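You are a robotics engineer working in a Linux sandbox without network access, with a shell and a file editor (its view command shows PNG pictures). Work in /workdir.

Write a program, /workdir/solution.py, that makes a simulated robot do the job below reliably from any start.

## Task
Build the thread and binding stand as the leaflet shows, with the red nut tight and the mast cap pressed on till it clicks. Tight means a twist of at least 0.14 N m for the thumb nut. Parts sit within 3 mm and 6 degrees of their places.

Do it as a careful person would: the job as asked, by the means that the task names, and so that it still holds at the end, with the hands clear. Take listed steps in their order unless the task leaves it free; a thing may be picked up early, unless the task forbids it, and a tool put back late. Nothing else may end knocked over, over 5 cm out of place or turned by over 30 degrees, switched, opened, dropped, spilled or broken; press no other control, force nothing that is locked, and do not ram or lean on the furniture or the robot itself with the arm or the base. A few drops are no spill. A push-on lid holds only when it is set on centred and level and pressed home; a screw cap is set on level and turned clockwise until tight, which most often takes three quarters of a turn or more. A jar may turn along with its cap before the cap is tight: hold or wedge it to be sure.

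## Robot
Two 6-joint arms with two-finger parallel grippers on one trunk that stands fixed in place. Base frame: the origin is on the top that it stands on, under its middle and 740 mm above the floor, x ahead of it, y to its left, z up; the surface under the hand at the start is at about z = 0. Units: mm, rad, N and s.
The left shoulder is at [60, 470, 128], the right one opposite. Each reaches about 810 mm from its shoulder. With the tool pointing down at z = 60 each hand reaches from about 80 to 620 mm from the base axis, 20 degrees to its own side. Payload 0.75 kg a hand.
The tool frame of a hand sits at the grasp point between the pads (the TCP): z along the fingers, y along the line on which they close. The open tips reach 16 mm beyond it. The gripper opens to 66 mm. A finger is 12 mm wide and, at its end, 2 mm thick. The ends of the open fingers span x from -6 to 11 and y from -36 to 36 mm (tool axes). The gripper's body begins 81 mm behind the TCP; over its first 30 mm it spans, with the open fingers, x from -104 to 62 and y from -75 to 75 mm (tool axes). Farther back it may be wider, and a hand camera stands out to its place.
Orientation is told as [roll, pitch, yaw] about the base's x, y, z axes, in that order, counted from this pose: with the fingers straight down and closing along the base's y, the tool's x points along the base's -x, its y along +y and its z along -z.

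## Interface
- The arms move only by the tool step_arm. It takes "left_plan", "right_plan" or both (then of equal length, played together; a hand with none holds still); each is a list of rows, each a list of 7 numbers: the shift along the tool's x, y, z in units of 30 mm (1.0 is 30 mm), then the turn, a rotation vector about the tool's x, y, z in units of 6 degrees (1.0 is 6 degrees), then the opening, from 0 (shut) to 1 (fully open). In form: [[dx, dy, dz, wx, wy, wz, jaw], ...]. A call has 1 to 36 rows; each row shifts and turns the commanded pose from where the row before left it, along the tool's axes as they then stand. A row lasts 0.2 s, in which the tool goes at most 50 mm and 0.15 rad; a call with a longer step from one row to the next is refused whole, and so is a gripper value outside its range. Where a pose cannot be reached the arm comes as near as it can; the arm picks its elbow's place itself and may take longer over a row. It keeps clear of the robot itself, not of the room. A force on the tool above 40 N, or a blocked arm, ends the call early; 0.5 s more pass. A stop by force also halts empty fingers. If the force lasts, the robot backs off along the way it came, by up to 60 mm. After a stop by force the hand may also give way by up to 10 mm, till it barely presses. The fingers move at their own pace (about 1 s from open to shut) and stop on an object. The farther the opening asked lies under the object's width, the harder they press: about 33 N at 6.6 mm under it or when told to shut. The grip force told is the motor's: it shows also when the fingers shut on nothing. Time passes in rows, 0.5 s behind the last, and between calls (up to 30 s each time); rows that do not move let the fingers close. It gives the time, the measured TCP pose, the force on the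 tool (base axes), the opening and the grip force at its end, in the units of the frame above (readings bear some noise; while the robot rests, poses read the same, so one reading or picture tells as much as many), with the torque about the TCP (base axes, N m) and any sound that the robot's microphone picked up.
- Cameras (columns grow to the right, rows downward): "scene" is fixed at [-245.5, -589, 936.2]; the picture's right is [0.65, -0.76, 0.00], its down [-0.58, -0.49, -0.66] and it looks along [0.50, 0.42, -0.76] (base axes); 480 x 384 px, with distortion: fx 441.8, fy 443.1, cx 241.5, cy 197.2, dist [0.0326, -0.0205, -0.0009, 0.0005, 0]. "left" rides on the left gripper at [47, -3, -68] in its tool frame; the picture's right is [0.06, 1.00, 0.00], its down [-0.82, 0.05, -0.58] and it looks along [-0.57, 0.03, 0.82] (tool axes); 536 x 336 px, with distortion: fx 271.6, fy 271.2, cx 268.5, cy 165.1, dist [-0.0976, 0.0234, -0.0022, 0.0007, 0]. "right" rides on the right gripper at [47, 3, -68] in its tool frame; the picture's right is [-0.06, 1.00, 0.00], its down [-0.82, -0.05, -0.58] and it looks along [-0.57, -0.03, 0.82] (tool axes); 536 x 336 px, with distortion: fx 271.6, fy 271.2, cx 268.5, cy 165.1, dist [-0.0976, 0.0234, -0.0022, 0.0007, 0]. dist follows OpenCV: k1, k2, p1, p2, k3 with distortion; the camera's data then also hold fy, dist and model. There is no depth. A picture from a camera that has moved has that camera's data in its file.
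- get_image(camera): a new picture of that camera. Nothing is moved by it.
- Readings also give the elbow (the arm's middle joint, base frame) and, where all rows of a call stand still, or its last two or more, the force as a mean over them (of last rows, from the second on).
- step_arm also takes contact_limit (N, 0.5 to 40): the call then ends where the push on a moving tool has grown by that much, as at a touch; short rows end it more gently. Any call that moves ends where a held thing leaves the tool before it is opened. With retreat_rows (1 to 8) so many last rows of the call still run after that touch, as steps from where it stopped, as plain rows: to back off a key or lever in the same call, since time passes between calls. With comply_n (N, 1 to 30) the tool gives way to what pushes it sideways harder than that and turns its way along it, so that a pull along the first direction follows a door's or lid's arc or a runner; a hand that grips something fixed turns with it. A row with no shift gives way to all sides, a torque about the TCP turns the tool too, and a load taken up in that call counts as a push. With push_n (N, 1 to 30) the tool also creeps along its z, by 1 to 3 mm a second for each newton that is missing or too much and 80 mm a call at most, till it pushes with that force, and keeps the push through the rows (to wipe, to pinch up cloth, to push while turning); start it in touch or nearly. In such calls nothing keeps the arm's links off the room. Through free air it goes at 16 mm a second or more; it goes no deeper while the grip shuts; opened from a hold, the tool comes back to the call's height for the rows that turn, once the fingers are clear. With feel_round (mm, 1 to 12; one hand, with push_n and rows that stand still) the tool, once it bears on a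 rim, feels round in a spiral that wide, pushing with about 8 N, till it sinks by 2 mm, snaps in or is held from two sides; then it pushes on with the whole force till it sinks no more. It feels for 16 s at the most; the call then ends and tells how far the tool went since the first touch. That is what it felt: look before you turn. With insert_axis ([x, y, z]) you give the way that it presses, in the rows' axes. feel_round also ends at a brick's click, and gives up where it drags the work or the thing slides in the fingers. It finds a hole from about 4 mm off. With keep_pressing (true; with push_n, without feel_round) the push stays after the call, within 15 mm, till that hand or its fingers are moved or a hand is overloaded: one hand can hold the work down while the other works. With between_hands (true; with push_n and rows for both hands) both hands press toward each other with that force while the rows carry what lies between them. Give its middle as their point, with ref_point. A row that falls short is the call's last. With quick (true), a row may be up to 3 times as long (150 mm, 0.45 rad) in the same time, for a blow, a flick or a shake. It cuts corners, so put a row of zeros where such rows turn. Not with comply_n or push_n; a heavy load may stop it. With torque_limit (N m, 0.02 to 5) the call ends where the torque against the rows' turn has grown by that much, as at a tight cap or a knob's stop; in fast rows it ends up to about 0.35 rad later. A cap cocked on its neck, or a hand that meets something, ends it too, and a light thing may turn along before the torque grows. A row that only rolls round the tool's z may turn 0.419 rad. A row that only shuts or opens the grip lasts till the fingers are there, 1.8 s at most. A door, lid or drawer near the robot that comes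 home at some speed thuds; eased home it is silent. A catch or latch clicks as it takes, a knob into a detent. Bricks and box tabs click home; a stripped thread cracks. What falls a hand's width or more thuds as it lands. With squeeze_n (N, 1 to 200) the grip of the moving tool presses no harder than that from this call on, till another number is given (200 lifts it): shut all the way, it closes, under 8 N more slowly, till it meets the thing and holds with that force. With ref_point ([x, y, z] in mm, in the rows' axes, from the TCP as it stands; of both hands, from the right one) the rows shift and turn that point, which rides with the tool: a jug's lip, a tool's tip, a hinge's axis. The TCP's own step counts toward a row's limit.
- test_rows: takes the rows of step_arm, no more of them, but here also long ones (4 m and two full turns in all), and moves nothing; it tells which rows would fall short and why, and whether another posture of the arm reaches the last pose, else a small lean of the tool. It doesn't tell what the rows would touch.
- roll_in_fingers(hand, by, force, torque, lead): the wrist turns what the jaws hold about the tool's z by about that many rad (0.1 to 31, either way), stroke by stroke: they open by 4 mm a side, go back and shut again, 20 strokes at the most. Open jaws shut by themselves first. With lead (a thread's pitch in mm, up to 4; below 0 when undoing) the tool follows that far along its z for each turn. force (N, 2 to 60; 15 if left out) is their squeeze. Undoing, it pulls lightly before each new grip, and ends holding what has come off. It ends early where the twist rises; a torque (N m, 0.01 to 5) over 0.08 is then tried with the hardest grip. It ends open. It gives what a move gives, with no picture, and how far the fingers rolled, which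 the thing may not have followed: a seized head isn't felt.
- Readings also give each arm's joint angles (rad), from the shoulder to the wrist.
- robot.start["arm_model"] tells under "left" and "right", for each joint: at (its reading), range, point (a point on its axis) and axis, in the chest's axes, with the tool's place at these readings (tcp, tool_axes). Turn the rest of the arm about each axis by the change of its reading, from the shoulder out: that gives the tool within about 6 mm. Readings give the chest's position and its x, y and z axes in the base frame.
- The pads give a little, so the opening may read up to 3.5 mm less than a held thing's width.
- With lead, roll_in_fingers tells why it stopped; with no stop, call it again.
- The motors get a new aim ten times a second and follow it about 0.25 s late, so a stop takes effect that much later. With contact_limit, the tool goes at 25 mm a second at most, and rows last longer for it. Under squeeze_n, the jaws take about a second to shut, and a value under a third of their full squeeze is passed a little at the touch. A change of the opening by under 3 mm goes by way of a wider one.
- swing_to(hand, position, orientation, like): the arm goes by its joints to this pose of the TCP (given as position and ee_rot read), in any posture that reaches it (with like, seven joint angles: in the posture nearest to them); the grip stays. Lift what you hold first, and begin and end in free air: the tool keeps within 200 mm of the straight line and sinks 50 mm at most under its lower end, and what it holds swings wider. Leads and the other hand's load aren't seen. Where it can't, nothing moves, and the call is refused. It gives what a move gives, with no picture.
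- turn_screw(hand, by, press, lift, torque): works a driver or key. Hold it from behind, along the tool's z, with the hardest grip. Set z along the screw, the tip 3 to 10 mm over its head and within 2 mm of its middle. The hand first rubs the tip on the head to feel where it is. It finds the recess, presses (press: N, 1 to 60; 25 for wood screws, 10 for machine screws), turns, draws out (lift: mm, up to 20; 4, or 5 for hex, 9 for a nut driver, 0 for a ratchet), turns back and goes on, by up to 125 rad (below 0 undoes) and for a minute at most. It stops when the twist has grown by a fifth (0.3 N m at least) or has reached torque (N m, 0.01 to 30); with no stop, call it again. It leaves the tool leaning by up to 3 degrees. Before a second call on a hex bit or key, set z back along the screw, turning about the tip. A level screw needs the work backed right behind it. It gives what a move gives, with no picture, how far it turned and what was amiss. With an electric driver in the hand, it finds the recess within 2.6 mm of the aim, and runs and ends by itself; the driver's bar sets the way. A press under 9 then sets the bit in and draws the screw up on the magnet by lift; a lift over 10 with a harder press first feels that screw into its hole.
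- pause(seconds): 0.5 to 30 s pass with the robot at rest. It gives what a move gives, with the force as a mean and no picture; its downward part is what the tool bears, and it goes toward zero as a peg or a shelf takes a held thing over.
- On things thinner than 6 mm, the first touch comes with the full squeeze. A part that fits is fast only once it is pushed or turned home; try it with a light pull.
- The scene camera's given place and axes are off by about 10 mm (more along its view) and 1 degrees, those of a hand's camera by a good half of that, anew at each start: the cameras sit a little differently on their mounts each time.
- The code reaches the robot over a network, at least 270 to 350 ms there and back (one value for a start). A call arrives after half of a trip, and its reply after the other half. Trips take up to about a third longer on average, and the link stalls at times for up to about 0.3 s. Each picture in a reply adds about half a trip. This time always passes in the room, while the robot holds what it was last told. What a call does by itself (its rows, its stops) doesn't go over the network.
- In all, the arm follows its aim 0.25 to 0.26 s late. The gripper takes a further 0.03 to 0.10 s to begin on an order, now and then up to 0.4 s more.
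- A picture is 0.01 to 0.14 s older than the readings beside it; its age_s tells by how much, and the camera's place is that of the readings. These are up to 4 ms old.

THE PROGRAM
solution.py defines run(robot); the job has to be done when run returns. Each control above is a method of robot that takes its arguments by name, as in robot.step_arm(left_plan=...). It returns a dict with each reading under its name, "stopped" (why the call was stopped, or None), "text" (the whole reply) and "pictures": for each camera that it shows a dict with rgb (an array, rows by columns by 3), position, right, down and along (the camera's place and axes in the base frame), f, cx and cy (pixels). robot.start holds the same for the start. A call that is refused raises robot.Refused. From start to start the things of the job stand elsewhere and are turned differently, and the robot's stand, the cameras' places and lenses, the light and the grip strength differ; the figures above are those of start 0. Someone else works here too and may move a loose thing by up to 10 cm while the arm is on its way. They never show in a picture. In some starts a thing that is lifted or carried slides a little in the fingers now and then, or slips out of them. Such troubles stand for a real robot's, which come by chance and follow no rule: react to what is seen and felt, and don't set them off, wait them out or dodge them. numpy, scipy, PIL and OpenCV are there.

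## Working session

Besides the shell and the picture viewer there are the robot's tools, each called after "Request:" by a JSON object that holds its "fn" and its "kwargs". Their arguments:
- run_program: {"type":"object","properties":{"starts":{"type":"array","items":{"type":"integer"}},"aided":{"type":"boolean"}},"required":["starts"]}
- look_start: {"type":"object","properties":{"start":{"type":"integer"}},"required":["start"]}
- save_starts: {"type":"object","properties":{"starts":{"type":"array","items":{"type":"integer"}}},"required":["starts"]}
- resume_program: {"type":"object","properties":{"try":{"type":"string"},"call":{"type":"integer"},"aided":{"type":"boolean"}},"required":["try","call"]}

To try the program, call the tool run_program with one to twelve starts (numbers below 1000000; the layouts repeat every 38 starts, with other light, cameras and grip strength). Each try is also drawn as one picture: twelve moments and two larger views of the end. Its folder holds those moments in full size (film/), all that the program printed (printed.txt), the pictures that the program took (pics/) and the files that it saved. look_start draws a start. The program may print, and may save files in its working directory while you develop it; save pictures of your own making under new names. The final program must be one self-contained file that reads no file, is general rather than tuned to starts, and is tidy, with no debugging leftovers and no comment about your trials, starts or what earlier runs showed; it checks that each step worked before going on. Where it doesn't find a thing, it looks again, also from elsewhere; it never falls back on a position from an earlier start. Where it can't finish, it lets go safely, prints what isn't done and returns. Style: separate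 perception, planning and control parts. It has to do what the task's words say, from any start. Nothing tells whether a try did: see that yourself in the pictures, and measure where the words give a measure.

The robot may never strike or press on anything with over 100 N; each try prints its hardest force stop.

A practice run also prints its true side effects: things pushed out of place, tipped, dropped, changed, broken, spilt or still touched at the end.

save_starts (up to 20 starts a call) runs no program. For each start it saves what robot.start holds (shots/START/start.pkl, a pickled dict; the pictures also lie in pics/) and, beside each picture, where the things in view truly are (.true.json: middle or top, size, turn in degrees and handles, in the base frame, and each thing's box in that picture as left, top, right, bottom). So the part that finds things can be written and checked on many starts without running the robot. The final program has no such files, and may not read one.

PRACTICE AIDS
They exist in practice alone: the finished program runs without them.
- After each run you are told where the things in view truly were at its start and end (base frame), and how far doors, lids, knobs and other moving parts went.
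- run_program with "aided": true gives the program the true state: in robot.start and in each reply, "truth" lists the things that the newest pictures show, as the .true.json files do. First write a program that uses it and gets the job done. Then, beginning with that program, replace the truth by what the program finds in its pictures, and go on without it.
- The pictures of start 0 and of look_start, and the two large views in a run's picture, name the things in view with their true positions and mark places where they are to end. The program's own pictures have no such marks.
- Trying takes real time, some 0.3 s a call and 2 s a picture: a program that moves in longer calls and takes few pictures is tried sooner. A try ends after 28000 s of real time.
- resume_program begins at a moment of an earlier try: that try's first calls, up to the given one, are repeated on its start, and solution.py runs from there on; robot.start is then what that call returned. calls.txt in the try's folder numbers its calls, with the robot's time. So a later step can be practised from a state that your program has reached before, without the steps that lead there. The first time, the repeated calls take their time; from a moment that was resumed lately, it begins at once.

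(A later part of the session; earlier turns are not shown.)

```bash
cd /workdir && cat src/38_scene.py src/50_space.py
```

```text
# ======================================================================================
# Perception 3: finding things by colour and following them by their edges
# ======================================================================================

# log(red / green), log(blue / green), leeway of both, and the range of log brightness (table: 0)
COLOURS = {
    "base": (-0.12, 0.10, 0.07, -1.0, -0.25), "disc": (-0.19, 0.12, 0.08, -0.6, 0.3),
    "blue cone": (-0.36, 0.55, 0.22, -1.7, -0.3), "yellow cone": (0.06, -1.05, 0.3, -1.3, 0.0),
    "foam": (0.42, -0.82, 0.2, -1.0, 0.0), "felt": (-0.62, -0.42, 0.22, -1.6, -0.5),
    "guide": (-0.6, 0.01, 0.24, -1.6, -0.4), "nut": (1.05, 0.04, 0.42, -1.6, -0.4),
    "collar": (0.22, -0.8, 0.34, -1.7, 0.0), "roll": (0.01, 0.06, 0.12, -2.6, -1.1),
    "plate": (-0.02, 0.03, 0.08, -1.8, -0.75), "holder": (-0.04, 0.05, 0.08, -1.6, -0.5),
    "cap": (-0.02, 0.05, 0.1, -2.3, -0.8)}
COUNTS = {"pin": 2, "plate": 2, "foam": 2, "holder": 2, "disc": 2}
POLES = ("pin", "mast")
TURN_MATTERS = ("base", "rack", "guide", "mast", "leaflet")
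TABLE = ((-90, 820), (-860, 660))
NEAREST_WALLS = (680.0, -580.0)         # x of the wall ahead and y of the wall on the right, till they are seen
HELD_CREEP = np.array([0.15, 0.05, 0.15, 0.003, 0.005, 0.002])     # along and about the tool's axes
HELD_SLIDE = np.array([3.0, 0.2, 3.0, 0.02, 0.06, 0.01])


def colour_mask(picture, kind):
    red, blue, leeway, darkest, brightest = COLOURS[kind]
    shades = picture.shades
    return ((np.hypot(shades[..., 0] - red, shades[..., 1] - blue) < leeway)
            & (shades[..., 2] > darkest) & (shades[..., 2] < brightest))


def stands_out(picture, kind, frame, free):
    """Whether a thing's silhouette has its colour, and most of what lies round it has another."""
    body = picture.silhouette(SHAPES[kind].hulls, frame)
    inner, ring = (grown(1 - body, 1) == 0) & free, (grown(body, 5) > grown(body, 2)) & free
    if not inner.any() or not ring.any():
        return False
    unlike = norm((picture.shades[ring] - np.median(picture.shades[inner], axis=0)) * (3, 3, 1))
    return colour_mask(picture, kind)[inner].mean() > 0.55 and np.mean(unlike > (0.6 if kind == "cap" else 0.25)) > 0.55


def resting(kind, across):
    """Deviations of a thing that lies on something level."""
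    return [across, across, 0.02, 1e-4, 1e-4, across / 200 if kind in TURN_MATTERS else 1e-5]


class Thing(Body):
    """A part. `place` is "table", "rack", "hand" or "stand"; `evidence` counts good sightings."""

    def __init__(self, states, kind, parent, local, deviations, place="table"):
        super().__init__(states, parent, local, deviations)
        self.kind, self.shape, self.place, self.evidence = kind, SHAPES[kind], place, 0.0


class World:
    def __init__(self, start):
        self.states = Filter()
        self.arms = {side: ArmModel(self.states, side, start) for side in SHOULDERS}
        self.things = []
        self.trial = Body(self.states, None, np.eye(4), np.zeros(6))
        self.last_seen, self.walls, self.bumps = {}, list(NEAREST_WALLS), {side: [] for side in SHOULDERS}
        self.fixtures = [(SHAPES["arm foot"], pose((*shoulder[:2], 0))) for shoulder in SHOULDERS.values()]
        self.fixtures.append((SHAPES["post"], pose()))

    def add(self, kind, parent, local, deviations, place="table"):
        self.things.append(Thing(self.states, kind, parent, local, deviations, place))
        return self.things[-1]

    def all(self, kind, *places):
        """The things of a kind, the best attested first."""
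        found = [thing for thing in self.things if thing.kind == kind and (not places or thing.place in places)]
        return sorted(found, key=lambda thing: -thing.evidence)

    def one(self, kind):
        return next(iter(self.all(kind)), None)

    def solid_things(self):
        return [thing for thing in self.things if thing.evidence > 0.7 or thing.place != "table" or thing.kind not in COLOURS]

    def forget(self, thing):
        self.last_seen[thing.kind] = thing.position
        self.things = [other for other in self.things if other is not thing]

    def detail_base(self, base):
        """From now on the sockets and the stud are measured each by itself."""
        base.shape, base.place = SHAPES["deck"], "stand"
        for kind, y in FITTINGS:
            self.add(kind, base, pose((0, y, BASE_TOP)), [0.25, 0.25, 0.1, 0.002, 0.002, 0.002], "stand")

    def grasp(self, thing, arm, grip):
        """Hangs a thing on the hand whose fingers have just shut on it and drawn it to their middle."""
        tips = to_world(thing.pose @ grip, PAD)
        thing.pass_to(arm, [0.3, 0.3, 0.2, 0.006, 0.006, 0.006])
        thing.place = "hand"
        thing.shake(arm.pose @ pose(PAD), [0, 5, 0, 0.01, 0, 0])
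        rates = arm.pose[:3, 1] @ self.relative_spread(thing, arm, tips)[0][:3]
        weight = np.array([[1 / 0.4 ** 2]])
        self.states.measure(rates[None], weight, -weight[0] * to_local(arm.pose, tips)[1])

    def disturb(self, base, pole):
        """Allows that the base has crept, and that a pole has rocked in its socket."""
        self.states.loosen(base.part, resting("base", 0.05) * np.array([1, 1, 0, 0, 0, 1]))
        if pole:
            pole.shake(pole.pose @ pose((0, 0, 10)), [0, 0, 0, 0.002, 0.002, 0])

    def relative_spread(self, body, other, point):
        rates = twist_at(point) @ (body.rates() - other.rates())
        return rates, rates @ self.states.spread @ rates.T

    def prepare(self, picture, body, shape):
        """A fit for a body, with the rates of its measurement and the doubt that no picture removes."""
        camera = self.arms[picture.camera].camera
        picture.pose, frame = camera.pose, body.pose
        rates, spread = self.relative_spread(body, camera, frame[:3, 3])
        sight = to_world(frame, shape.centre) - picture.eye
        floor = np.diag([(0.03 + 0.0005 * norm(sight)) ** 2] * 3 + [0.003 ** 2] * 3)
        floor[:3, :3] += 0.005 ** 2 * np.outer(sight, sight) + (shape is SHAPES["deck"]) * 0.6 ** 2 * np.eye(3)
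        carry = twist_at(frame[:3, 3] - to_world(frame, shape.centre))
        floor = carry @ floor @ carry.T
        blockers = [(thing.shape, thing.pose) for thing in self.things if thing is not body]
        return Fit(picture, shape, frame, spread + floor, blockers), rates, floor

    def accept(self, fit, rates, floor):
        damping = np.linalg.inv(np.eye(6) + fit.weight @ floor)
        self.states.measure(rates, damping @ fit.weight, damping @ fit.pull)
        fit.picture.pose = self.arms[fit.picture.camera].camera.pose

    def calibrate_fingers(self, pictures):
        """Places a camera relative to its fingers, the one thing that is dark in all its pictures of an opening."""
        picture = copy(pictures[0])
        picture.analyse(np.clip(np.max([each.image for each in pictures], axis=0), 80, 150))
        self.aim(picture)
        arm, picture.blocked[:] = self.arms[picture.camera], 0
        rates, spread = self.relative_spread(arm, arm.camera, arm.pose[:3, 3])
        floor = np.diag(np.square([0.2, 0.2, 0.3, 0.003, 0.003, 0.003]))
        fit = Fit(picture, jaws_shape(picture.opening), arm.pose, spread + floor)
        fit.seek()
        good = fit.refine((14, 9, 6, 4, 3, 2, 1.5)) and fit.support > 0.6 and fit.surprise < 40
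        picture.fits.append((fit, good, "fingers"))
        if good:
            self.accept(fit, rates, floor)
        return good

    def aim(self, picture):
        """Sets the camera's arm to its posture in the picture and marks what the robot itself hides."""
        arm = self.arms[picture.camera]
        arm.read(picture.told @ inverse(arm.mount))
        picture.pose, picture.blocked[:] = arm.camera.pose, 0
        picture.block_fingers(arm.pose, 4)

    def track(self, picture, thing, least=0.55):
        """Measures a known thing. True if it is there, False if it should show but does not fit, else None."""
        if thing.kind == "leaflet" or norm(thing.position - picture.eye) > (750 if thing.kind == "base" else 600):
            return None
        if thing.place == "hand":
            return self.track_held(picture, thing)
        fit, rates, floor = self.prepare(picture, thing, thing.shape)
        if len(fit.local) < 16 or (fit.share < 0.3 and thing.place == "table" and thing.kind in COLOURS.keys() - {"base"}):
            return None
        fit.seek()
        good = fit.refine() and fit.support > least and fit.surprise < 25
        if good and thing.place == "table" and thing.kind in COLOURS and thing.evidence < 4:
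            good = stands_out(picture, thing.kind, fit.frame, picture.blocked == 0)
        picture.fits.append((fit, good, thing.kind))
        if good:
            self.accept(fit, rates, floor)
            thing.evidence += fit.support * fit.share
        return good

    def regain(self, picture, thing):
        """Tries again on a thing that did not fit, allowing that it was nudged and that the arm is further off."""
        spread, root = self.states.spread.copy(), thing.parent or thing
        self.states.loosen(root.part, resting(root.kind, 5))
        self.states.loosen(self.arms[picture.camera].play, 1.5 * ArmModel.PLAY)
        if thing.kind in POLES:
            thing.shake(thing.pose, [0, 0, 0, 0.015, 0.015, 0])
        good = self.track(picture, thing, 0.68)
        if not good:
            self.states.spread = spread
        return bool(good)

    def track_held(self, picture, thing):
        """Measures a thing in the fingers, where it may have slid or swung about the fingertips."""
        tips = thing.parent.pose @ pose(PAD - (0, 0, 2))
        known, spread = thing.pose, self.states.spread.copy()
        trials = []
        swings = (None, 0, *(side * 0.15 * step for step in range(1, 6) for side in (-1, 1)))
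        end_on = thing.kind == "pin" and thing.parent.side == picture.camera
        for swing in swings[:1] if end_on else swings:
            self.states.spread = spread.copy()
            thing.move_to(tips @ pose(rotation=about(1, swing or 0)) @ inverse(tips) @ known)
            thing.shake(tips, HELD_CREEP if swing is None else HELD_SLIDE)
            fit, rates, floor = self.prepare(picture, thing, thing.shape)
            if len(fit.local) >= 16:
                fit.seek()
                if fit.refine():
                    merit = fit.match - 0.004 * fit.surprise - (0 if swing is None else 0.04 + 0.1 * abs(swing))
                    trials.append((merit, fit, rates, floor, self.states.spread))
            if swing == 0 and (not trials or max(trial[1].support for trial in trials) > 0.7):
                break
        self.states.spread = spread
        thing.move_to(known)
        if not trials:
            return None
        _, fit, rates, floor, spread = max(trials, key=lambda trial: trial[0])
        picture.fits.append((fit, fit.support > 0.55, thing.kind))
        if fit.support > 0.55:
            self.states.spread = spread
            thing.move_to(fit.start)
            self.accept(fit, rates, floor)
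        return fit.support > 0.55

    def absorb(self, picture, subjects=()):
        """Updates everything that a picture shows, the plainest things first; returns those that were measured."""
        def plainness(thing):
            share = picture.shows(to_world(thing.pose, np.vstack(thing.shape.hulls))).mean()
            return (thing.place != "hand", thing.kind not in POLES,
                    share ** 1.5 * min(thing.shape.radius / norm(thing.position - picture.eye), 0.1))

        self.aim(picture)
        verdicts = {}
        for thing in sorted(self.things, key=plainness, reverse=True):
            verdicts[thing] = self.track(picture, thing)
            if verdicts[thing] is False and thing in subjects and thing.place != "hand":
                verdicts[thing] = self.regain(picture, thing)
        free = (picture.blocked | picture.arm_silhouette()) == 0
        for shape, frame in self.fixtures:
            free &= grown(picture.silhouette(shape.hulls, frame), 3) == 0
        for thing, verdict in verdicts.items():
            if verdict is False and thing.place == "table" and self.is_gone(picture, thing):
                self.forget(thing)
            elif verdict is not False or thing.place != "table" or thing.kind not in COLOURS:
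                free &= grown(picture.silhouette(thing.shape.hulls, thing.pose), 2) == 0
        found = [thing for kind in COLOURS if len(self.all(kind, "stand", "hand")) < COUNTS.get(kind, 1)
                 for thing in self.discover(picture, kind, free)]
        picture.free = free
        return [thing for thing, verdict in verdicts.items() if verdict] + found

    def is_gone(self, picture, thing):
        """Whether the picture shows bare table where the thing should be."""
        area = (picture.silhouette(thing.shape.hulls, thing.pose) > 0) & (picture.blocked == 0)
        if thing.kind not in COLOURS or area.sum() < 40:
            return False
        shades = picture.shades[area]
        return np.mean((shades[:, 2] > -0.35) & (norm(shades[:, :2]) < 0.06)) > 0.75

    def discover(self, picture, kind, free):
        """New things of a kind among the free pixels, which shrink by what is found."""
        colour, found, shape = colour_mask(picture, kind), [], SHAPES[kind]
        blobs = cv2.morphologyEx((colour & free).astype(np.uint8), cv2.MORPH_OPEN, np.ones((3, 3), np.uint8))
        count, labels, stats, centres = cv2.connectedComponentsWithStats(blobs)
        for blob in np.argsort(-stats[1:, 4])[:8] + 1:
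            spot = picture.at_height(centres[blob], shape.centre[2])[0]
            if (stats[blob, 4] < 14 or not all(low < v < high for v, (low, high) in zip(spot, TABLE))
                    or norm(spot - picture.eye) > 620):
                continue
            yaw = 0.0
            if kind == "guide":
                cloud = picture.at_height(np.argwhere(labels == blob)[:, ::-1], shape.centre[2])
                along = np.linalg.eigh(np.cov(np.nan_to_num(cloud[:, :2] - spot[:2]).T))[1][:, 1]
                yaw = wrap(math.atan2(along[1], along[0]) - np.pi / 2, np.pi)
            frame = pose((*spot[:2], 0), about(2, yaw))
            if not 0.2 < stats[blob, 4] / (picture.silhouette(shape.hulls, frame).sum() + 1) < 2.5:
                continue
            frame = self.cover(picture, shape, frame, np.where(colour & free, 1.0, -1.0 * free))
            thing = self.confirm(picture, kind, frame, free)
            if thing:
                free &= grown(picture.silhouette(shape.hulls, thing.pose), 2) == 0
                found.append(thing)
        return found

    @staticmethod
    def cover(picture, shape, frame, merit):
        """Shifts a shape over the table till its silhouette covers the most merit."""
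        for reach in (0.6, 0.15, 0.05):
            mask = picture.silhouette(shape.hulls, frame)
            left, top, width, height = cv2.boundingRect(mask)
            if not width:
                break
            pad = int(reach * max(width, height)) + 2
            area = np.pad(merit.astype(np.float32), pad)[top:top + height + 2 * pad, left:left + width + 2 * pad]
            scores = cv2.matchTemplate(area, mask[top:top + height, left:left + width].astype(np.float32), cv2.TM_CCORR)
            steps = np.arange(-pad, pad + 1)
            shift = np.array(cv2.minMaxLoc(scores - 0.02 * np.hypot(steps, steps[:, None]))[3]) - pad
            middle = np.array([left + width / 2, top + height / 2])
            ends = picture.at_height([middle, middle + shift], shape.centre[2])
            frame = shifted(frame, np.nan_to_num(ends[1] - ends[0]))
        return frame

    def confirm(self, picture, kind, frame, free):
        """Adds a thing near this pose if its edges and colour bear it out."""
        shape = SHAPES[kind]
        rivals = [thing for thing in self.things if thing.place == "table" and thing.kind in COLOURS
                  and norm(thing.position - frame[:3, 3]) < thing.shape.high[0] + shape.high[0] - 4]
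        self.trial.hang(None, frame, resting(kind, 10))
        fit, rates, floor = self.prepare(picture, self.trial, shape)
        fit.blockers = [(solid, where) for solid, where in fit.blockers
                        if all(norm(where[:3, 3] - rival.position) > 0.01 for rival in rivals)]
        fit.trace()
        if not fit.refine((10, 7, 5, 3, 2, 1.5) if kind == "base" else (4, 3, 2, 1.5)):
            return None
        good = (fit.support > 0.7 and fit.share > (0.3 if kind == "base" else 0.6) and fit.surprise < 25
                and stands_out(picture, kind, fit.frame, free)
                and all(rival.kind == kind or rival.evidence < 1.5 for rival in rivals))
        picture.fits.append((fit, good, "new " + kind))
        if not good:
            return None
        self.things = [thing for thing in self.things if thing not in rivals]
        thing = self.add(kind, None, frame, resting(kind, 10))
        self.accept(fit, self.relative_spread(thing, self.arms[picture.camera].camera, frame[:3, 3])[0], floor)
        thing.evidence = fit.support * fit.share
        return thing

    def votes(self, pictures, merit_of, points, frames):
        """For each pose, the merit that the pictures hold at the points, per point."""
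        spots = (np.einsum("kij,nj->kni", frames[:, :3, :3], points) + frames[:, None, :3, 3]).astype(np.float32)
        total = np.zeros(len(frames))
        for picture in pictures:
            local = to_local(picture.pose.astype(np.float32), spots)
            pixels = np.rint(picture.pixels(local)).astype(int)
            inside = ((pixels >= 0) & (pixels < picture.size)).all(axis=-1) & (local[..., 2] < 750)
            pixels[~inside] = 0
            total += (merit_of[picture][pixels[..., 1], pixels[..., 0]] * inside).mean(axis=1)
        return total

    def find_walls(self, pictures):
        """A wall shows by the dark line along its foot."""
        merit_of = {}
        for picture in pictures:
            ridge = cv2.morphologyEx(np.maximum(picture.shades[..., 2], -0.6), cv2.MORPH_BLACKHAT, np.ones((21, 21), np.uint8))
            merit_of[picture] = np.clip(ridge * 10 - 0.5, -0.5, 1) * picture.free
        for axis, span in enumerate(((-600, 600), (0, 700))):
            outward = np.sign(NEAREST_WALLS[axis])
            places = NEAREST_WALLS[axis] + outward * np.arange(-30, 300, 4)
            line = np.outer(np.linspace(*span, 40), np.eye(3)[1 - axis])
            votes = self.votes(pictures, merit_of, line, pose(np.outer(places, np.eye(3)[axis])))
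            if votes.max() > 0.6:
                self.walls[axis] = places[votes.argmax()] + outward * 6

    def find_leaflet(self, pictures):
        """The leaflet is the board that is covered in fine print."""
        merit_of = {}
        for picture in pictures:
            paper = cv2.morphologyEx(picture.shades[..., 2], cv2.MORPH_CLOSE, np.ones((9, 9)))
            marks = np.uint8((paper > -0.2) & (paper - picture.shades[..., 2] > 0.08) & picture.free)
            printed = cv2.morphologyEx(cv2.morphologyEx(marks, cv2.MORPH_CLOSE, np.ones((21, 21))), cv2.MORPH_OPEN, np.ones((11, 11)))
            merit_of[picture] = (1.6 * printed - 0.6) * picture.free
        points = np.array([(0, y, z) for y in np.linspace(-195, 195, 9) for z in np.linspace(20, 280, 5)])
        margin = np.array([(-10, y, -15) for y in np.linspace(-195, 195, 9)]
                          + [(0, y, z) for y in (-225, 225) for z in np.linspace(20, 280, 4)])
        best = np.array([(TABLE[0][1] + 300) / 2, 0.0, 0.0])
        for reach, step in (((250, 600, 0.0), (20, 20, 1)), ((20, 20, 0.12), (5, 5, 0.04))):
            grid = best + np.stack(np.meshgrid(*(np.arange(-r, r + s / 2, s) for r, s in zip(reach, step))), -1).reshape(-1, 3)
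            frames = pose(grid * (1, 1, 0), about(2, grid[:, 2]) @ about(1, LEAFLET_LEAN))
            votes = self.votes(pictures, merit_of, points, frames) - self.votes(pictures, merit_of, margin, frames) / 2
            best = grid[votes.argmax()]
        if votes.max() > 0.3:
            self.add("leaflet", None, frames[votes.argmax()], np.zeros(6))
        return votes.max()

    def find_rack(self, pictures):
        """The rack shows by the three grey poles that stand in it."""
        merit_of = {}
        for picture in pictures:
            shades = picture.shades
            ridge = cv2.morphologyEx(np.maximum(shades[..., 2], -0.8), cv2.MORPH_BLACKHAT, np.ones((21, 21), np.uint8))
            grey = (norm(shades[..., :2]) < 0.06) & (shades[..., 2] > -0.8)
            merit_of[picture] = (np.clip(ridge * 10 - 0.7, -0.7, 1) * grey - 0.7 * ~grey) * (picture.blocked == 0)
        mast = np.array([(0, 0, z) for z in np.linspace(50, 220, 8)])
        pins = np.array([(0, y, z) for y in RACK_PIN_YS for z in np.linspace(45, 100, 4)])
        grid = np.stack(np.meshgrid(np.arange(150, TABLE[0][1] - 100, 5), np.arange(-400, 560, 5), [0]), -1).reshape(-1, 3)
        spots = grid[np.argsort(-self.votes(pictures, merit_of, mast, pose(grid)))[:25]]
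        nearby = np.array([(x, y, 0) for x in (-1.25, 1.25) for y in (-1.25, 1.25)])
        frames = pose((spots[:, None] + nearby).reshape(-1, 1, 3), about(2, np.arange(0, 2 * np.pi, 0.03))).reshape(-1, 4, 4)
        votes = self.votes(pictures, merit_of, np.vstack([mast[::2], pins]), frames)
        if votes.max() > 0.8:
            rack = self.add("rack", None, frames[votes.argmax()], [2, 2, 0.02, 1e-4, 1e-4, 0.03])
            for kind, y in (("mast", 0), ("pin", RACK_PIN_YS[0]), ("pin", RACK_PIN_YS[1])):
                slack = [0.2, 0.2, 0.05, 0.008, 0.008, 0.02 if kind == "mast" else 1e-5]
                self.add(kind, rack, pose((0, y, RACK_FLOOR)), slack, "rack")
        return votes.max()


# ======================================================================================
# Planning 1: free room and routes
# ======================================================================================

ROUTE_MARGIN, ARMS_APART = 20.0, 20.0


def backed(tool, distance):
    """The pose drawn back along the fingers."""
    return shifted(tool, -distance * tool[..., :3, 2])


def load_balls(shape, local):
    """Small balls over the surface of a held thing, in tool axes."""
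    points = np.vstack([hull + share * (hull[::-1] - hull) * (0, 0, 1) for hull in shape.hulls
                        for share in np.linspace(0, 0.5, 1 + int(np.ptp(hull[:, 2]) / 30))])
    points = points[np.unique(np.floor(points / 12), axis=0, return_index=True)[1]]
    return np.c_[to_world(local, points), np.ones(len(points))]


class Space:
    """The room that one arm has. `load` is a held (shape, pose in the tool frame); `ignored` things may
    be touched; without `company` the other arm is taken to make way."""

    def __init__(self, world, side, opening, load=None, ignored=(), company=True):
        self.shoulder, self.walls, self.bumps = world.arms[side].shoulder, world.walls, world.bumps[side]
        self.tool_balls = np.vstack([HAND_BALLS, finger_balls(opening)] + ([load_balls(*load)] if load else []))
        self.solids = [(thing.shape, thing.pose) for thing in world.solid_things()
                       if thing not in ignored and thing.parent is not world.arms[side]]
        self.solids += [(shape, frame) for shape, frame in world.fixtures]
        self.own_foot = world.fixtures[list(SHOULDERS).index(side)][1]
        self.other = world.arms[OTHER[side]].balls() if company else None

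    def clearance(self, joints, floor=0.0, horizon=45.0):
        """The least gap in each posture, up to the horizon; the table counts as lying at z = floor."""
        centres, radii = arm_balls(link_frames(self.shoulder, joints), self.tool_balls)
        gaps = np.minimum.reduce([centres[..., 2] - floor, self.walls[0] - centres[..., 0], centres[..., 1] - self.walls[1]]) - radii
        radii = np.broadcast_to(radii, gaps.shape)
        for shape, frame in self.solids:
            local = to_local(frame, centres)
            near = (np.abs(local - shape.centre) - (shape.high - shape.centre)).max(axis=-1) < radii + horizon
            if frame is self.own_foot:
                near[:, :len(ARM_BALLS)] = False
            if near.any():
                gaps[near] = np.minimum(gaps[near], shape.distance(local[near]) - radii[near])
        if self.other:
            apart = cdist(centres.reshape(-1, 3), self.other.centres) - self.other.radii
            gaps = np.minimum(gaps, apart.min(axis=1).reshape(gaps.shape) - radii - ARMS_APART)
        bumps = [self.sweep(bump, joints.reshape(-1, 6)) / 2 - 10 for bump in self.bumps]
        return np.min([np.minimum(gaps.min(axis=1), horizon), *bumps], axis=0)

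    def postures(self, tools):
        """Joint angles for tool poses, and whether each is within the joints' ranges."""
        joints = solve_joints(self.shoulder, tools)
        return np.nan_to_num(joints), joint_room(joints) > 0

    @staticmethod
    def sweep(start, end):
        """How far the hand's corners travel between two postures, roughly."""
        return norm((end - start) * (450, 450, 400, 200, 220, 100))

    def is_clear(self, start, end, terminals):
        """Whether a joint move keeps the margin, which tapers off toward the route's tight terminals."""
        joints = np.linspace(start, end, 2 + int(self.sweep(start, end) / 14))
        wanted = np.min([np.minimum(ROUTE_MARGIN, gap - 2 + 0.15 * np.maximum(self.sweep(posture, joints) - 50, 0))
                         for posture, gap in terminals], axis=0)
        return all((self.clearance(joints[part]) >= wanted[part]).all() for part in (slice(2, None, 4), slice(None)))

    def route(self, start, goal):
        """Postures to pass on a short free way, or None: a roadmap that is checked as it is searched."""
        nodes, known = np.array([start, goal]), {}
        terminals = list(zip(nodes, self.clearance(nodes)))
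        exits = [shifted(backed(tool, back), rise * UP) for tool in forward(self.shoulder, nodes)
                 for back, rise in ((0, 30), (0, 70), (35, 0), (75, 0), (30, 40))]
        joints, valid = self.postures(np.array(exits))
        tucked = [(end[0], lift, bend, 0, 1.7, end[5]) for end in nodes for lift, bend in ((-0.15, 1.45), (0.15, 0.95))]
        nodes, random = np.vstack([nodes, joints[valid], tucked]), np.random.default_rng(0)
        for count in (0, 80, 300):
            shares = np.clip(random.uniform(-0.3, 1.3, (count, 1)), 0, 1)
            tools = forward(self.shoulder, start + shares * (goal - start))
            inward = (self.shoulder - tools[:, :3, 3]) * (1, 1, 0)
            scale = random.uniform(0.15, 1, (count, 1))
            shifts = random.uniform(0, 240, (count, 1)) * UP + random.uniform(0, 0.5, (count, 1)) * inward
            joints, valid = self.postures(shifted(tools, scale * (shifts + random.normal(0, (110, 110, 40), (count, 3)))))
            joints = joints[valid]
            nodes = np.vstack([nodes, joints[self.clearance(joints) > ROUTE_MARGIN + 4]]) if valid.any() else nodes
            lengths = self.sweep(nodes[:, None], nodes) + 30
            for edge, clear in known.items():
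                lengths[edge] = lengths[edge[::-1]] = lengths[edge] * clear
            for _ in range(100 + count):
                before = dijkstra(lengths, indices=1, return_predecessors=True)[1]
                if before[0] < 0:
                    break
                chain = [0]
                while chain[-1] != 1:
                    chain.append(before[chain[-1]])
                for edge in zip(chain, chain[1:]):
                    if edge not in known:
                        known[edge] = self.is_clear(*nodes[list(edge)], terminals)
                    if not known[edge]:
                        lengths[edge] = lengths[edge[::-1]] = 0
                        break
                else:
                    return nodes[chain[1:]]
        return None
```

```bash
cd /workdir && cat src/55_grips.py src/58_views.py src/70_control.py src/80_survey.py
```

```text
# ======================================================================================
# Planning 2: the leaflet's steps, and how and with which hand to take each part
# ======================================================================================

# A part goes on the upright axis at y along the base. Heights are those of its underside: it can
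# catch at the gates and ends at its seat. The slack is how far off the axis it still slips in.
Step = namedtuple("Step", "kind y gates seat slack")
PIN_YS, PIN_TOP = (OUTER_PIN_Y, INNER_PIN_Y), BASE_TOP + PIN_LENGTH
MAST_TOP = BASE_TOP + MAST_LENGTH
STEPS = (*(Step("pin", y, (PIN_SOCKET_TOP,), BASE_TOP, 1.0) for y in PIN_YS),
         *(Step("plate", y, (PIN_TOP,), PIN_SOCKET_TOP, 1.0) for y in PIN_YS),
         *(Step("foam", y, (PIN_TOP, 47.8), 35.8, 1.2) for y in PIN_YS),
         *(Step("holder", y, (PIN_TOP,), 47.8, 1.0) for y in PIN_YS),
         Step("blue cone", OUTER_PIN_Y, (PIN_TOP, 89), 44.8, 3.0), Step("yellow cone", INNER_PIN_Y, (PIN_TOP, 89), 44.8, 3.0),
         Step("felt", STUD_Y, (STUD_TOP, SHAFT_TOP), BOSS_TOP, 1.2), Step("disc", STUD_Y, (STUD_TOP, SHAFT_TOP), 31.4, 1.2),
         Step("roll", STUD_Y, (STUD_TOP, 46.3), 35.3, 1.6), Step("disc", STUD_Y, (STUD_TOP, SHAFT_TOP), 57.4, 1.2),
         Step("collar", STUD_Y, (STUD_TOP, SHAFT_TOP), 72.4, 1.2), Step("nut", STUD_Y, (STUD_TOP,), 85, 1.0),
         Step("mast", MAST_Y, (MAST_SOCKET_TOP,), BASE_TOP, 1.0),
         Step("guide", MAST_Y, (MAST_TOP,), BASE_TOP + MAST_SHOULDER, 1.0), Step("cap", MAST_Y, (MAST_TOP,), 253, 1.0))

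# width between the fingers, heights of the fingertips on the part, usable leans (degrees)
Grip = namedtuple("Grip", "width heights leans")
LEANS = (0, 10, 20, 30, 40, -15, -30)
GRIPS = {
    "pin": Grip(8, (40, 50, 60), (0, 15, 30, 40, 50, -15, -25)),
    "plate": Grip(21.8, (5.5,), LEANS), "foam": Grip(57.8, (2,), LEANS), "holder": Grip(28, (16,), LEANS),
    "blue cone": Grip(52, (85,), (*LEANS, 50)), "yellow cone": Grip(52, (85,), (*LEANS, 50)),
    "felt": Grip(40, (2,), LEANS), "disc": Grip(35.8, (6.5,), LEANS), "roll": Grip(28.5, (12.5,), (0, 10, 20, -15)),
    "collar": Grip(24, (4,), LEANS), "nut": Grip(31.6, (5,), LEANS),
    "mast": Grip(12, (170, 190, 210), (0, 10, 20, 30, 40, 50, -15)),
    "guide": Grip(19.6, (3,), (*LEANS, 50)), "cap": Grip(17.6, (4,), (*LEANS, 50))}
SYMMETRY = {"mast": 4, "guide": 2}          # all other parts are round
HOVER, OVERHEAD = 55.0, 22.0
ROLL_WALL, ROLL_CANT = 33.75, math.radians(8)
Carry = namedtuple("Carry", "merit side thing grip")


def spins(kind):
    """The turns about its own axis that leave a part looking the same."""
    count = SYMMETRY.get(kind, 24)
    return pose(rotation=about(2, np.arange(count) * 2 * np.pi / count))


def jaw_opening(kind):
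    return min(GRIPS[kind].width + 16, FULL_OPENING)


def leaving_opening(kind):
    return min(GRIPS[kind].width + (5 if kind == "roll" else 10), FULL_OPENING)


def grip_poses(kind):
    """(cost, pose of the tool in the part's frame) for the ways to hold a part, apart from their spins.
    The roll is pinched by its wall, with the hand canted away from the stud that will pass through it."""
    for rank, height in enumerate(GRIPS[kind].heights):
        for lean in np.radians(GRIPS[kind].leans):
            for side in (-1, 1) if kind == "roll" else (0,):
                rotation = about(0, -side * ROLL_CANT) @ tool_rotation(np.pi / 2 * (kind == "guide"), lean)
                tips = np.array([0, side * ROLL_WALL, height + 5 * abs(math.sin(lean))])
                grip = pose(tips - rotation @ (PAD * (kind != "nut", 1, 1)), rotation)
                if (SHAPES[kind].distance(to_world(grip, HAND_BALLS[:, :3])) > HAND_BALLS[:, 3] + 5).all():
                    yield 1.5 * abs(lean) + (lean < 0) + 0.3 * rank, grip


def station_merit(space, tools, rise, reserve=1.0):
    """How well each tool pose can be reached along the fingers and from above; -inf if it cannot.
    Plans keep a reserve of room, which may be used up when they are carried out."""
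    stages = np.stack([tools, backed(tools, HOVER / 2), backed(tools, HOVER),
                       shifted(tools, rise / 2 * UP), shifted(tools, rise * UP)])
    joints = solve_joints(space.shoulder, stages)
    room, merit = joint_room(joints).min(axis=0), np.full(len(tools), -np.inf)
    valid = room > 0.01 + 0.04 * reserve
    if valid.any():
        gaps = space.clearance(joints[:, valid].reshape(-1, 6), floor=-30).reshape(len(stages), -1).min(axis=0)
        twist = np.abs(joints[0, valid, 5]) + 2 * np.abs(joints[0, valid, 3])
        merit[valid] = np.where(gaps > 2.5 * reserve, -8 / np.maximum(gaps, 1) - 0.15 / room[valid] - 0.15 * twist, -np.inf)
    return merit


def lift_of(thing):
    """How far a part must rise to come free."""
    return 50.0 if thing.place == "rack" else 25.0


def working_room(world, side, thing, slim=False):
    """The room round a hand that works on a thing, with the fingers opened for taking or (slim) for leaving."""
    opening = leaving_opening(thing.kind) - 5 if slim else jaw_opening(thing.kind)
    return Space(world, side, opening, ignored=[thing], company=False)


def best_setting(space, kind, grip, target, drop, reserve=1.0):
    """(merit, tool pose) for setting a part that is held by this grip on the target from `drop` above it."""
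    tools = target @ spins(kind) @ grip
    merit = station_merit(space, shifted(tools, 3 * UP), drop, reserve)
    return merit.max(), tools[merit.argmax()]


def plan_carry(world, thing, start, target, drop):
    """The best way for one hand to take a part at the start pose and set it on the target, or None.
    The nut goes onto its stud in an upright hand, which can then turn it."""
    options, upright = [], thing.kind == "nut" and target[2, 3] > BASE_TOP
    for side in SHOULDERS:
        taking_room, leaving_room = working_room(world, side, thing), working_room(world, side, thing, slim=True)
        for cost, grip in grip_poses(thing.kind):
            setting = best_setting(leaving_room, thing.kind, grip, target, drop)[0]
            if np.isfinite(setting) and not (upright and grip[2, 2] > -0.999):
                grips = spins(thing.kind) @ grip
                taking = station_merit(taking_room, start @ grips, lift_of(thing))
                options.append(Carry(taking.max() + setting - cost, side, thing, grips[taking.argmax()]))
    return max((option for option in options if np.isfinite(option.merit)), key=lambda option: option.merit, default=None)


def free_spots(world, thing):
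    """Poses on the table with room for a part and the fingers round it, the roomy ones near the middle first."""
    spots = np.stack(np.meshgrid(np.arange(110, 560, 20.0), np.arange(-400, 401, 20.0), [5.0]), axis=-1).reshape(-1, 3)
    solids = [(other.shape, other.pose) for other in world.solid_things() if other is not thing] + world.fixtures
    room = np.min([shape.distance(to_local(frame, spots)) for shape, frame in solids], axis=0) - thing.shape.high[:2].max()
    merit = np.minimum(room, 45) - 0.1 * np.abs(spots[:, 1]) - 0.03 * spots[:, 0]
    chosen = []
    for spot in spots[room > 12][np.argsort(-merit[room > 12])] * (1, 1, 0):
        if all(norm(spot - other) > 55 for other in chosen):
            chosen.append(spot)
    return [pose(spot, about(2, yaw)) for spot in chosen[:14] for yaw in (np.arange(4) * np.pi / 4 if thing.kind == "guide" else [0])]


def plan_relay(world, thing, target, drop):
    """(carry, pose on the table) that brings a part to where it can be taken for the target, or None."""
    options = []
    for spot in free_spots(world, thing):
        onward = plan_carry(world, thing, spot, target, drop)
        first = onward and plan_carry(world, thing, thing.pose, spot, OVERHEAD)
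        if first:
            options.append((first.merit + onward.merit, first, spot))
        if len(options) == 4:
            break
    return max(options, key=lambda option: option[0])[1:] if options else None


class HoleBelief:
    """Where a fit truly lies, relative to where the pictures put it; every miss rules some of it out."""

    PITCH, SCATTER = 0.25, 0.6

    def __init__(self, slack):
        self.slack = slack
        self.grid = np.stack(np.meshgrid(*[np.arange(-20, 21) * self.PITCH] * 2), axis=-1)
        self.chance = np.exp(-0.5 * (norm(self.grid) / 0.6) ** 2) + 0.03 * np.exp(-0.5 * (norm(self.grid) / 1.6) ** 2)

    def missed_at(self, offset):
        self.chance *= 1 - 0.85 / (1 + np.exp((norm(self.grid - offset) - 0.9 * self.slack) / 0.15))

    def best(self):
        caught = cv2.GaussianBlur(self.chance, (0, 0), math.hypot(self.SCATTER, self.slack / 2) / self.PITCH)
        return self.grid.reshape(-1, 2)[caught.argmax()]


# ======================================================================================
# Planning 3: where to look from
# ======================================================================================

CAMERA_LEAN, OFF_AXIS = math.radians(35), math.radians(12)
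SIDE_VIEW = {"dips": (18, 28, 40, 52), "distances": (150, 185, 230, 290, 370)}
TOP_VIEW = {"dips": (50, 65, 80), "distances": (220, 280, 340, 420)}


def vantages(world, side, points, subjects, dips, distances, avoid=(), keep_off=()):
    """Tool poses, best first, from which a hand's camera sees the points past everything but the subjects.
    Sight lines along the directions in `avoid` add little and rank low; `keep_off` are poses
    that the other hand must stay free to take."""
    heading, dip, distance = (grid.ravel() for grid in np.meshgrid(np.radians(np.arange(0, 360, 15)), np.radians(dips), distances))
    sights = np.c_[np.cos(dip) * np.cos(heading), np.cos(dip) * np.sin(heading), -np.sin(dip)]
    eyes = points.mean(axis=0) - sights * distance[:, None]
    rotations = tool_rotation(heading, np.pi / 2 - dip + OFF_AXIS - CAMERA_LEAN)
    tools = pose(eyes - rotations @ world.arms[side].mount[:3, 3], rotations)
    space = Space(world, side, FULL_OPENING)
    other = world.arms[OTHER[side]]
    standing = space.other
    space.other = other.balls([other.joints, *(solve_joints(other.shoulder, tool) for tool in keep_off)])
    joints = solve_joints(space.shoulder, tools)
    valid = np.flatnonzero(joint_room(joints) > 0.08)
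    valid = valid[space.clearance(joints[valid]) > ROUTE_MARGIN + 4] if len(valid) else valid
    merit = -distance / 120 - dip - 0.15 * (np.abs(joints[:, 5]) + 2 * np.abs(joints[:, 3]))
    for direction in avoid:
        merit -= 2 * (sights @ direction / np.cos(dip)) ** 2
    blockers = [(thing.shape, thing.pose) for thing in world.solid_things() if thing not in subjects]
    blockers += [*world.fixtures, (standing, np.eye(4))]
    clutter = [(shape, frame) for shape, frame in blockers[:-1] if subjects and shape.high[2] > 60]
    valid, ranked = valid[np.argsort(-merit[valid])], []
    for i in valid[:60]:
        hidden = np.any([shape.hides(to_local(frame, points), to_local(frame, eyes[i]), margin=-0.5)
                         for shape, frame in blockers], axis=0)
        backed_by = np.any([0 * hidden] + [shape.hides(to_local(frame, points), to_local(frame, eyes[i]), -8, (-3.0, 0.0))
                                           for shape, frame in clutter], axis=0)
        ranked.append((merit[i] - 5 * hidden.mean() - 1.2 * backed_by.mean(), tools[i]))
        if merit[i] <= max(option[0] for option in ranked):
            break
    return [tool for _, tool in sorted(ranked, key=lambda option: -option[0])]


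# ======================================================================================
# Control 1: moving a hand along true poses, against the joints' sag and friction
# ======================================================================================

class Setback(Exception):
    """A step did not work as planned."""


class NoWay(Setback):
    """A pose cannot be reached; nothing has moved."""


SAG = np.array([0, 3.0, 2.6, 20, 10, 0]) * 1e-3              # rad per N m of weight
DRAG = np.array([2.7, 1.0, 7.0, 3.0, 3.5, 3.5]) * 1e-3      # rad that a moving joint trails
DRAG_PER_LOAD = np.array([0, 2.0, 0, 0, 0, 0]) * 1e-3
FELL_SHORT = 12.0
ROW_SHIFT, ROW_TURN = 30.0, math.radians(6)


class Hand:
    """One arm. `command` is the pose that the robot was last told, `held` the thing in the fingers."""

    def __init__(self, robot, world, side):
        self.robot, self.world, self.side, self.model = robot, world, side, world.arms[side]
        self.command = tool_reading(robot.start, side)
        self.jaw, self.held, self.reply = 1.0, None, robot.start
        self.sense, self.bias, self.posture = np.zeros(6), np.zeros(6), self.model.joints

    @property
    def pose(self):
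        return self.model.pose

    @property
    def goal(self):
        """The true pose that the last move aimed at."""
        return forward(self.model.shoulder, self.posture)

    @property
    def upthrust(self):
        """The upward force that the motors report; on the way down, friction accounts for some of it."""
        return self.reply[self.side + "_ft_force"][2]

    def take_in(self, reply):
        self.reply = reply
        for side, model in self.world.arms.items():
            if side + "_position" in reply:
                model.read(tool_reading(reply, side))
                model.opening = reply[side + "_opening"]
        return reply

    def aim_for(self, joints):
        """The command that brings the joints, moving as `sense` says, to a true posture."""
        load = self.model.torques(joints)
        trail = SAG * load - self.sense * (DRAG + DRAG_PER_LOAD * np.abs(load)) + self.bias
        return forward(SHOULDERS[self.side], joints - self.model.errors(load) - trail)

    def rows_along(self, postures, onward=False):
        rows, last, self.posture = [], self.posture if onward else self.model.joints, postures[-1]
        for joints in postures:
            self.sense, last = np.clip(self.sense + (joints - last) / 0.002, -1, 1), joints
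            aim = self.aim_for(joints)
            shift, angle = gap_between(self.command, aim)
            for stage in blend(self.command, aim, 1 + int(max(shift / 48, angle / 0.145))):
                step = inverse(self.command) @ stage
                rows.append([*(step[:3, 3] / ROW_SHIFT).tolist(), *(turn_vector(step[:3, :3]) / ROW_TURN).tolist(), self.jaw])
                self.command = stage
        return rows

    def still(self, count):
        return [[0.0] * 6 + [self.jaw]] * count

    def play(self, rows, **options):
        """Plays rows; False if the robot ended them early."""
        for first in range(0, len(rows), 36):
            reply = self.take_in(self.robot.step_arm(**{self.side + "_plan": rows[first:first + 36]}, **options))
            if reply["stopped"]:
                return False
        return True

    def resync(self):
        """Gives the robot an absolute command again after it has changed the command by itself."""
        self.sense[:], self.posture = 0, self.model.joints
        for rise in (0, 15, 40, 80):
            self.command = shifted(self.aim_for(self.model.joints), rise * UP)
            angles = Rotation.from_matrix(self.command[:3, :3] @ TOOL_DOWN).as_euler("xyz")
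            with suppress(self.robot.Refused):
                return self.take_in(self.robot.swing_to(hand=self.side, position=self.command[:3, 3].tolist(), orientation=angles.tolist()))
        self.command = tool_reading(self.reply, self.side)

    def between(self, waypoints, stride=34.0):
        """Postures a row apart along joint moves through the waypoints."""
        postures = [self.model.joints]
        for end in waypoints:
            tools = forward(self.model.shoulder, np.linspace(postures[-1], end, 9))
            shift, angle = 8 * np.max([gap_between(*pair) for pair in zip(tools, tools[1:])], axis=0)
            count = 2 + int(max(shift / stride, angle / 0.12))
            share = np.linspace(0, 1, count + 1)[1:, None]
            postures += list(postures[-1] + (share - np.sin(2 * np.pi * share) / 4 / count) * (end - postures[-1]))
            postures.append(end)
        return postures[1:-1]

    def follow(self, postures, free=True, onward=False):
        """Moves through true postures. A move through free air teaches how far the joints trail."""
        start = self.model.joints
        if not self.play(self.rows_along(postures, onward)):
            reason = self.reply["stopped"]
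            if free:
                reached = Space.sweep(self.model.joints, np.array(postures)).argmin()
                self.world.bumps[self.side].append(postures[min(reached + 1, len(postures) - 1)])
            self.resync()
            raise Setback(f"the {self.side} hand was {reason}")
        if free and norm(self.pose[:3, 3] - self.goal[:3, 3]) > FELL_SHORT:
            self.world.bumps[self.side].append(self.posture)
            self.resync()
            raise Setback(f"the {self.side} hand fell short")
        if free:
            miss = np.clip(self.model.joints - postures[-1], -0.02, 0.02)
            self.bias += np.where(np.abs(postures[-1] - start) > 0.004, 0.5, 0.2) * miss

    def space(self, **options):
        load = (self.held.shape, self.held.local) if self.held else None
        return Space(self.world, self.side, self.model.opening, load, **options)

    def travel(self, tool):
        """Goes round all obstacles to a pose."""
        space = self.space()
        goal, valid = space.postures(tool)
        waypoints = space.route(self.model.joints, goal) if valid else None
        if waypoints is None:
            raise NoWay(f"the {self.side} hand finds no free way")
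        self.follow(self.between(waypoints))

    def slide(self, tool, stride=12.0, free=True, onward=False):
        """Goes straight to a pose, from where the hand is or (onward) from the last move's goal."""
        start = self.goal if onward else self.pose
        shift, angle = gap_between(start, tool)
        joints = solve_joints(self.model.shoulder, blend(start, tool, 2 + int(max(shift / stride, angle / 0.08))))
        if not np.isfinite(joints).all():
            raise NoWay(f"the {self.side} hand cannot reach there")
        self.follow(joints, free, onward)

    def set_jaws(self, opening, **options):
        self.jaw = float(np.clip(opening / FULL_OPENING, 0, 1))
        self.play(self.still(1), **options)

    def picture(self):
        data = self.robot.get_image(camera=self.side)["pictures"][self.side]
        return Picture(self.side, data, self.model.opening, self.world.arms[OTHER[self.side]].balls())

    def look(self, *subjects):
        """Takes a picture and updates the world; returns the things measured in it."""
        return self.world.absorb(self.picture(), subjects)

    def go_to_one_of(self, tools):
        """Travels to the first of these poses to which there is a way; False if there is none."""
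        for tool in tools[:3]:
            with suppress(NoWay):
                self.travel(tool)
                return True
        return False


def move_together(hands, waypoints):
    """Plays joint moves of both hands at once."""
    plans = [hand.rows_along(hand.between([goal])) for hand, goal in zip(hands, waypoints)]
    length = max(len(rows) for rows in plans)
    plans = [rows + hand.still(length - len(rows)) for hand, rows in zip(hands, plans)]
    for first in range(0, length, 36):
        reply = hands[0].take_in(hands[0].robot.step_arm(
            **{hand.side + "_plan": rows[first:first + 36] for hand, rows in zip(hands, plans)}))
        if reply["stopped"]:
            for hand in hands:
                hand.resync()
            break


# ======================================================================================
# Control 2: looking round
# ======================================================================================

# heading toward the robot's middle (degrees), distance from the shoulder, height, lean, further yaw (degrees)
SURVEY_VIEWS = ((55, 300, 320, -0.2, 0), (55, 290, 300, 0, 45), (55, 290, 300, -0.1, -45), (60, 310, 270, -0.35, 0),
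                (100, 222, 310, -0.36, 0), (65, 212, 310, -0.38, 0), (25, 200, 310, -0.38, 0), (3, 220, 320, -0.2, 30),
                (12, 220, 320, -0.2, -40), (35, 290, 320, -0.2, -40), (35, 350, 320, 0.2, -40), (55, 330, 320, 0.1, 0))
SURVEY_JAWS = (1, 1, 1, 1, 1, 1, 0.6, 1, 1, 1, 0.25, 1)
REST_VIEW = (10, 230, 300, -0.2, 0)


def view_pose(side, heading, distance, height, lean, yaw):
    inward = -np.sign(SHOULDERS[side][1])
    heading, yaw = inward * math.radians(heading), inward * math.radians(yaw)
    spot = SHOULDERS[side][:2] + distance * np.array([math.cos(heading), math.sin(heading)])
    return pose((*spot, height), tool_rotation(heading + yaw, lean))


def leave_start(hand):
    """Backs the hand toward its shoulder and up, clear of whatever stands near it."""
    outward = (hand.pose[:3, 3] - hand.model.shoulder) * (1, 1, 0)
    distance = norm(outward)
    tool = shifted(hand.pose, -outward / distance * max(15, distance - 450))
    tool[2, 3] = max(tool[2, 3], 285)
    hand.slide(tool, 30)
    hand.slide(pose(hand.model.shoulder * (1, 1, 0) + outward / distance * 280 + 320 * UP,
                    tool_rotation(math.atan2(outward[1], outward[0]), -0.1)), 30)
    hand.resync()


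def survey(world, hands):
    """Looks at the table from high up with both hands, and finds the things and the arms' errors."""
    pictures = []
    for hand in hands:
        leave_start(hand)
    for view, jaw in zip(SURVEY_VIEWS, SURVEY_JAWS):
        for hand in hands:
            hand.jaw = jaw
        move_together(hands, [solve_joints(SHOULDERS[hand.side], view_pose(hand.side, *view)) for hand in hands])
        pictures += [hand.picture() for hand in hands]
    for first in (0, 1):
        for jaw in sorted(set(SURVEY_JAWS), reverse=True):
            world.calibrate_fingers([picture for picture, used in zip(pictures[first::2], SURVEY_JAWS) if used == jaw])
    for find, least in ((world.find_leaflet, 1.2), (world.find_rack, 2.2), (world.find_walls, 0)):
        for picture in pictures:
            world.absorb(picture)
        for picture in pictures:
            world.aim(picture)
        find(pictures)
        world.things = [thing for thing in world.things if thing.evidence > least or thing.kind not in COLOURS]
    world.detail_base(world.one("base"))
```

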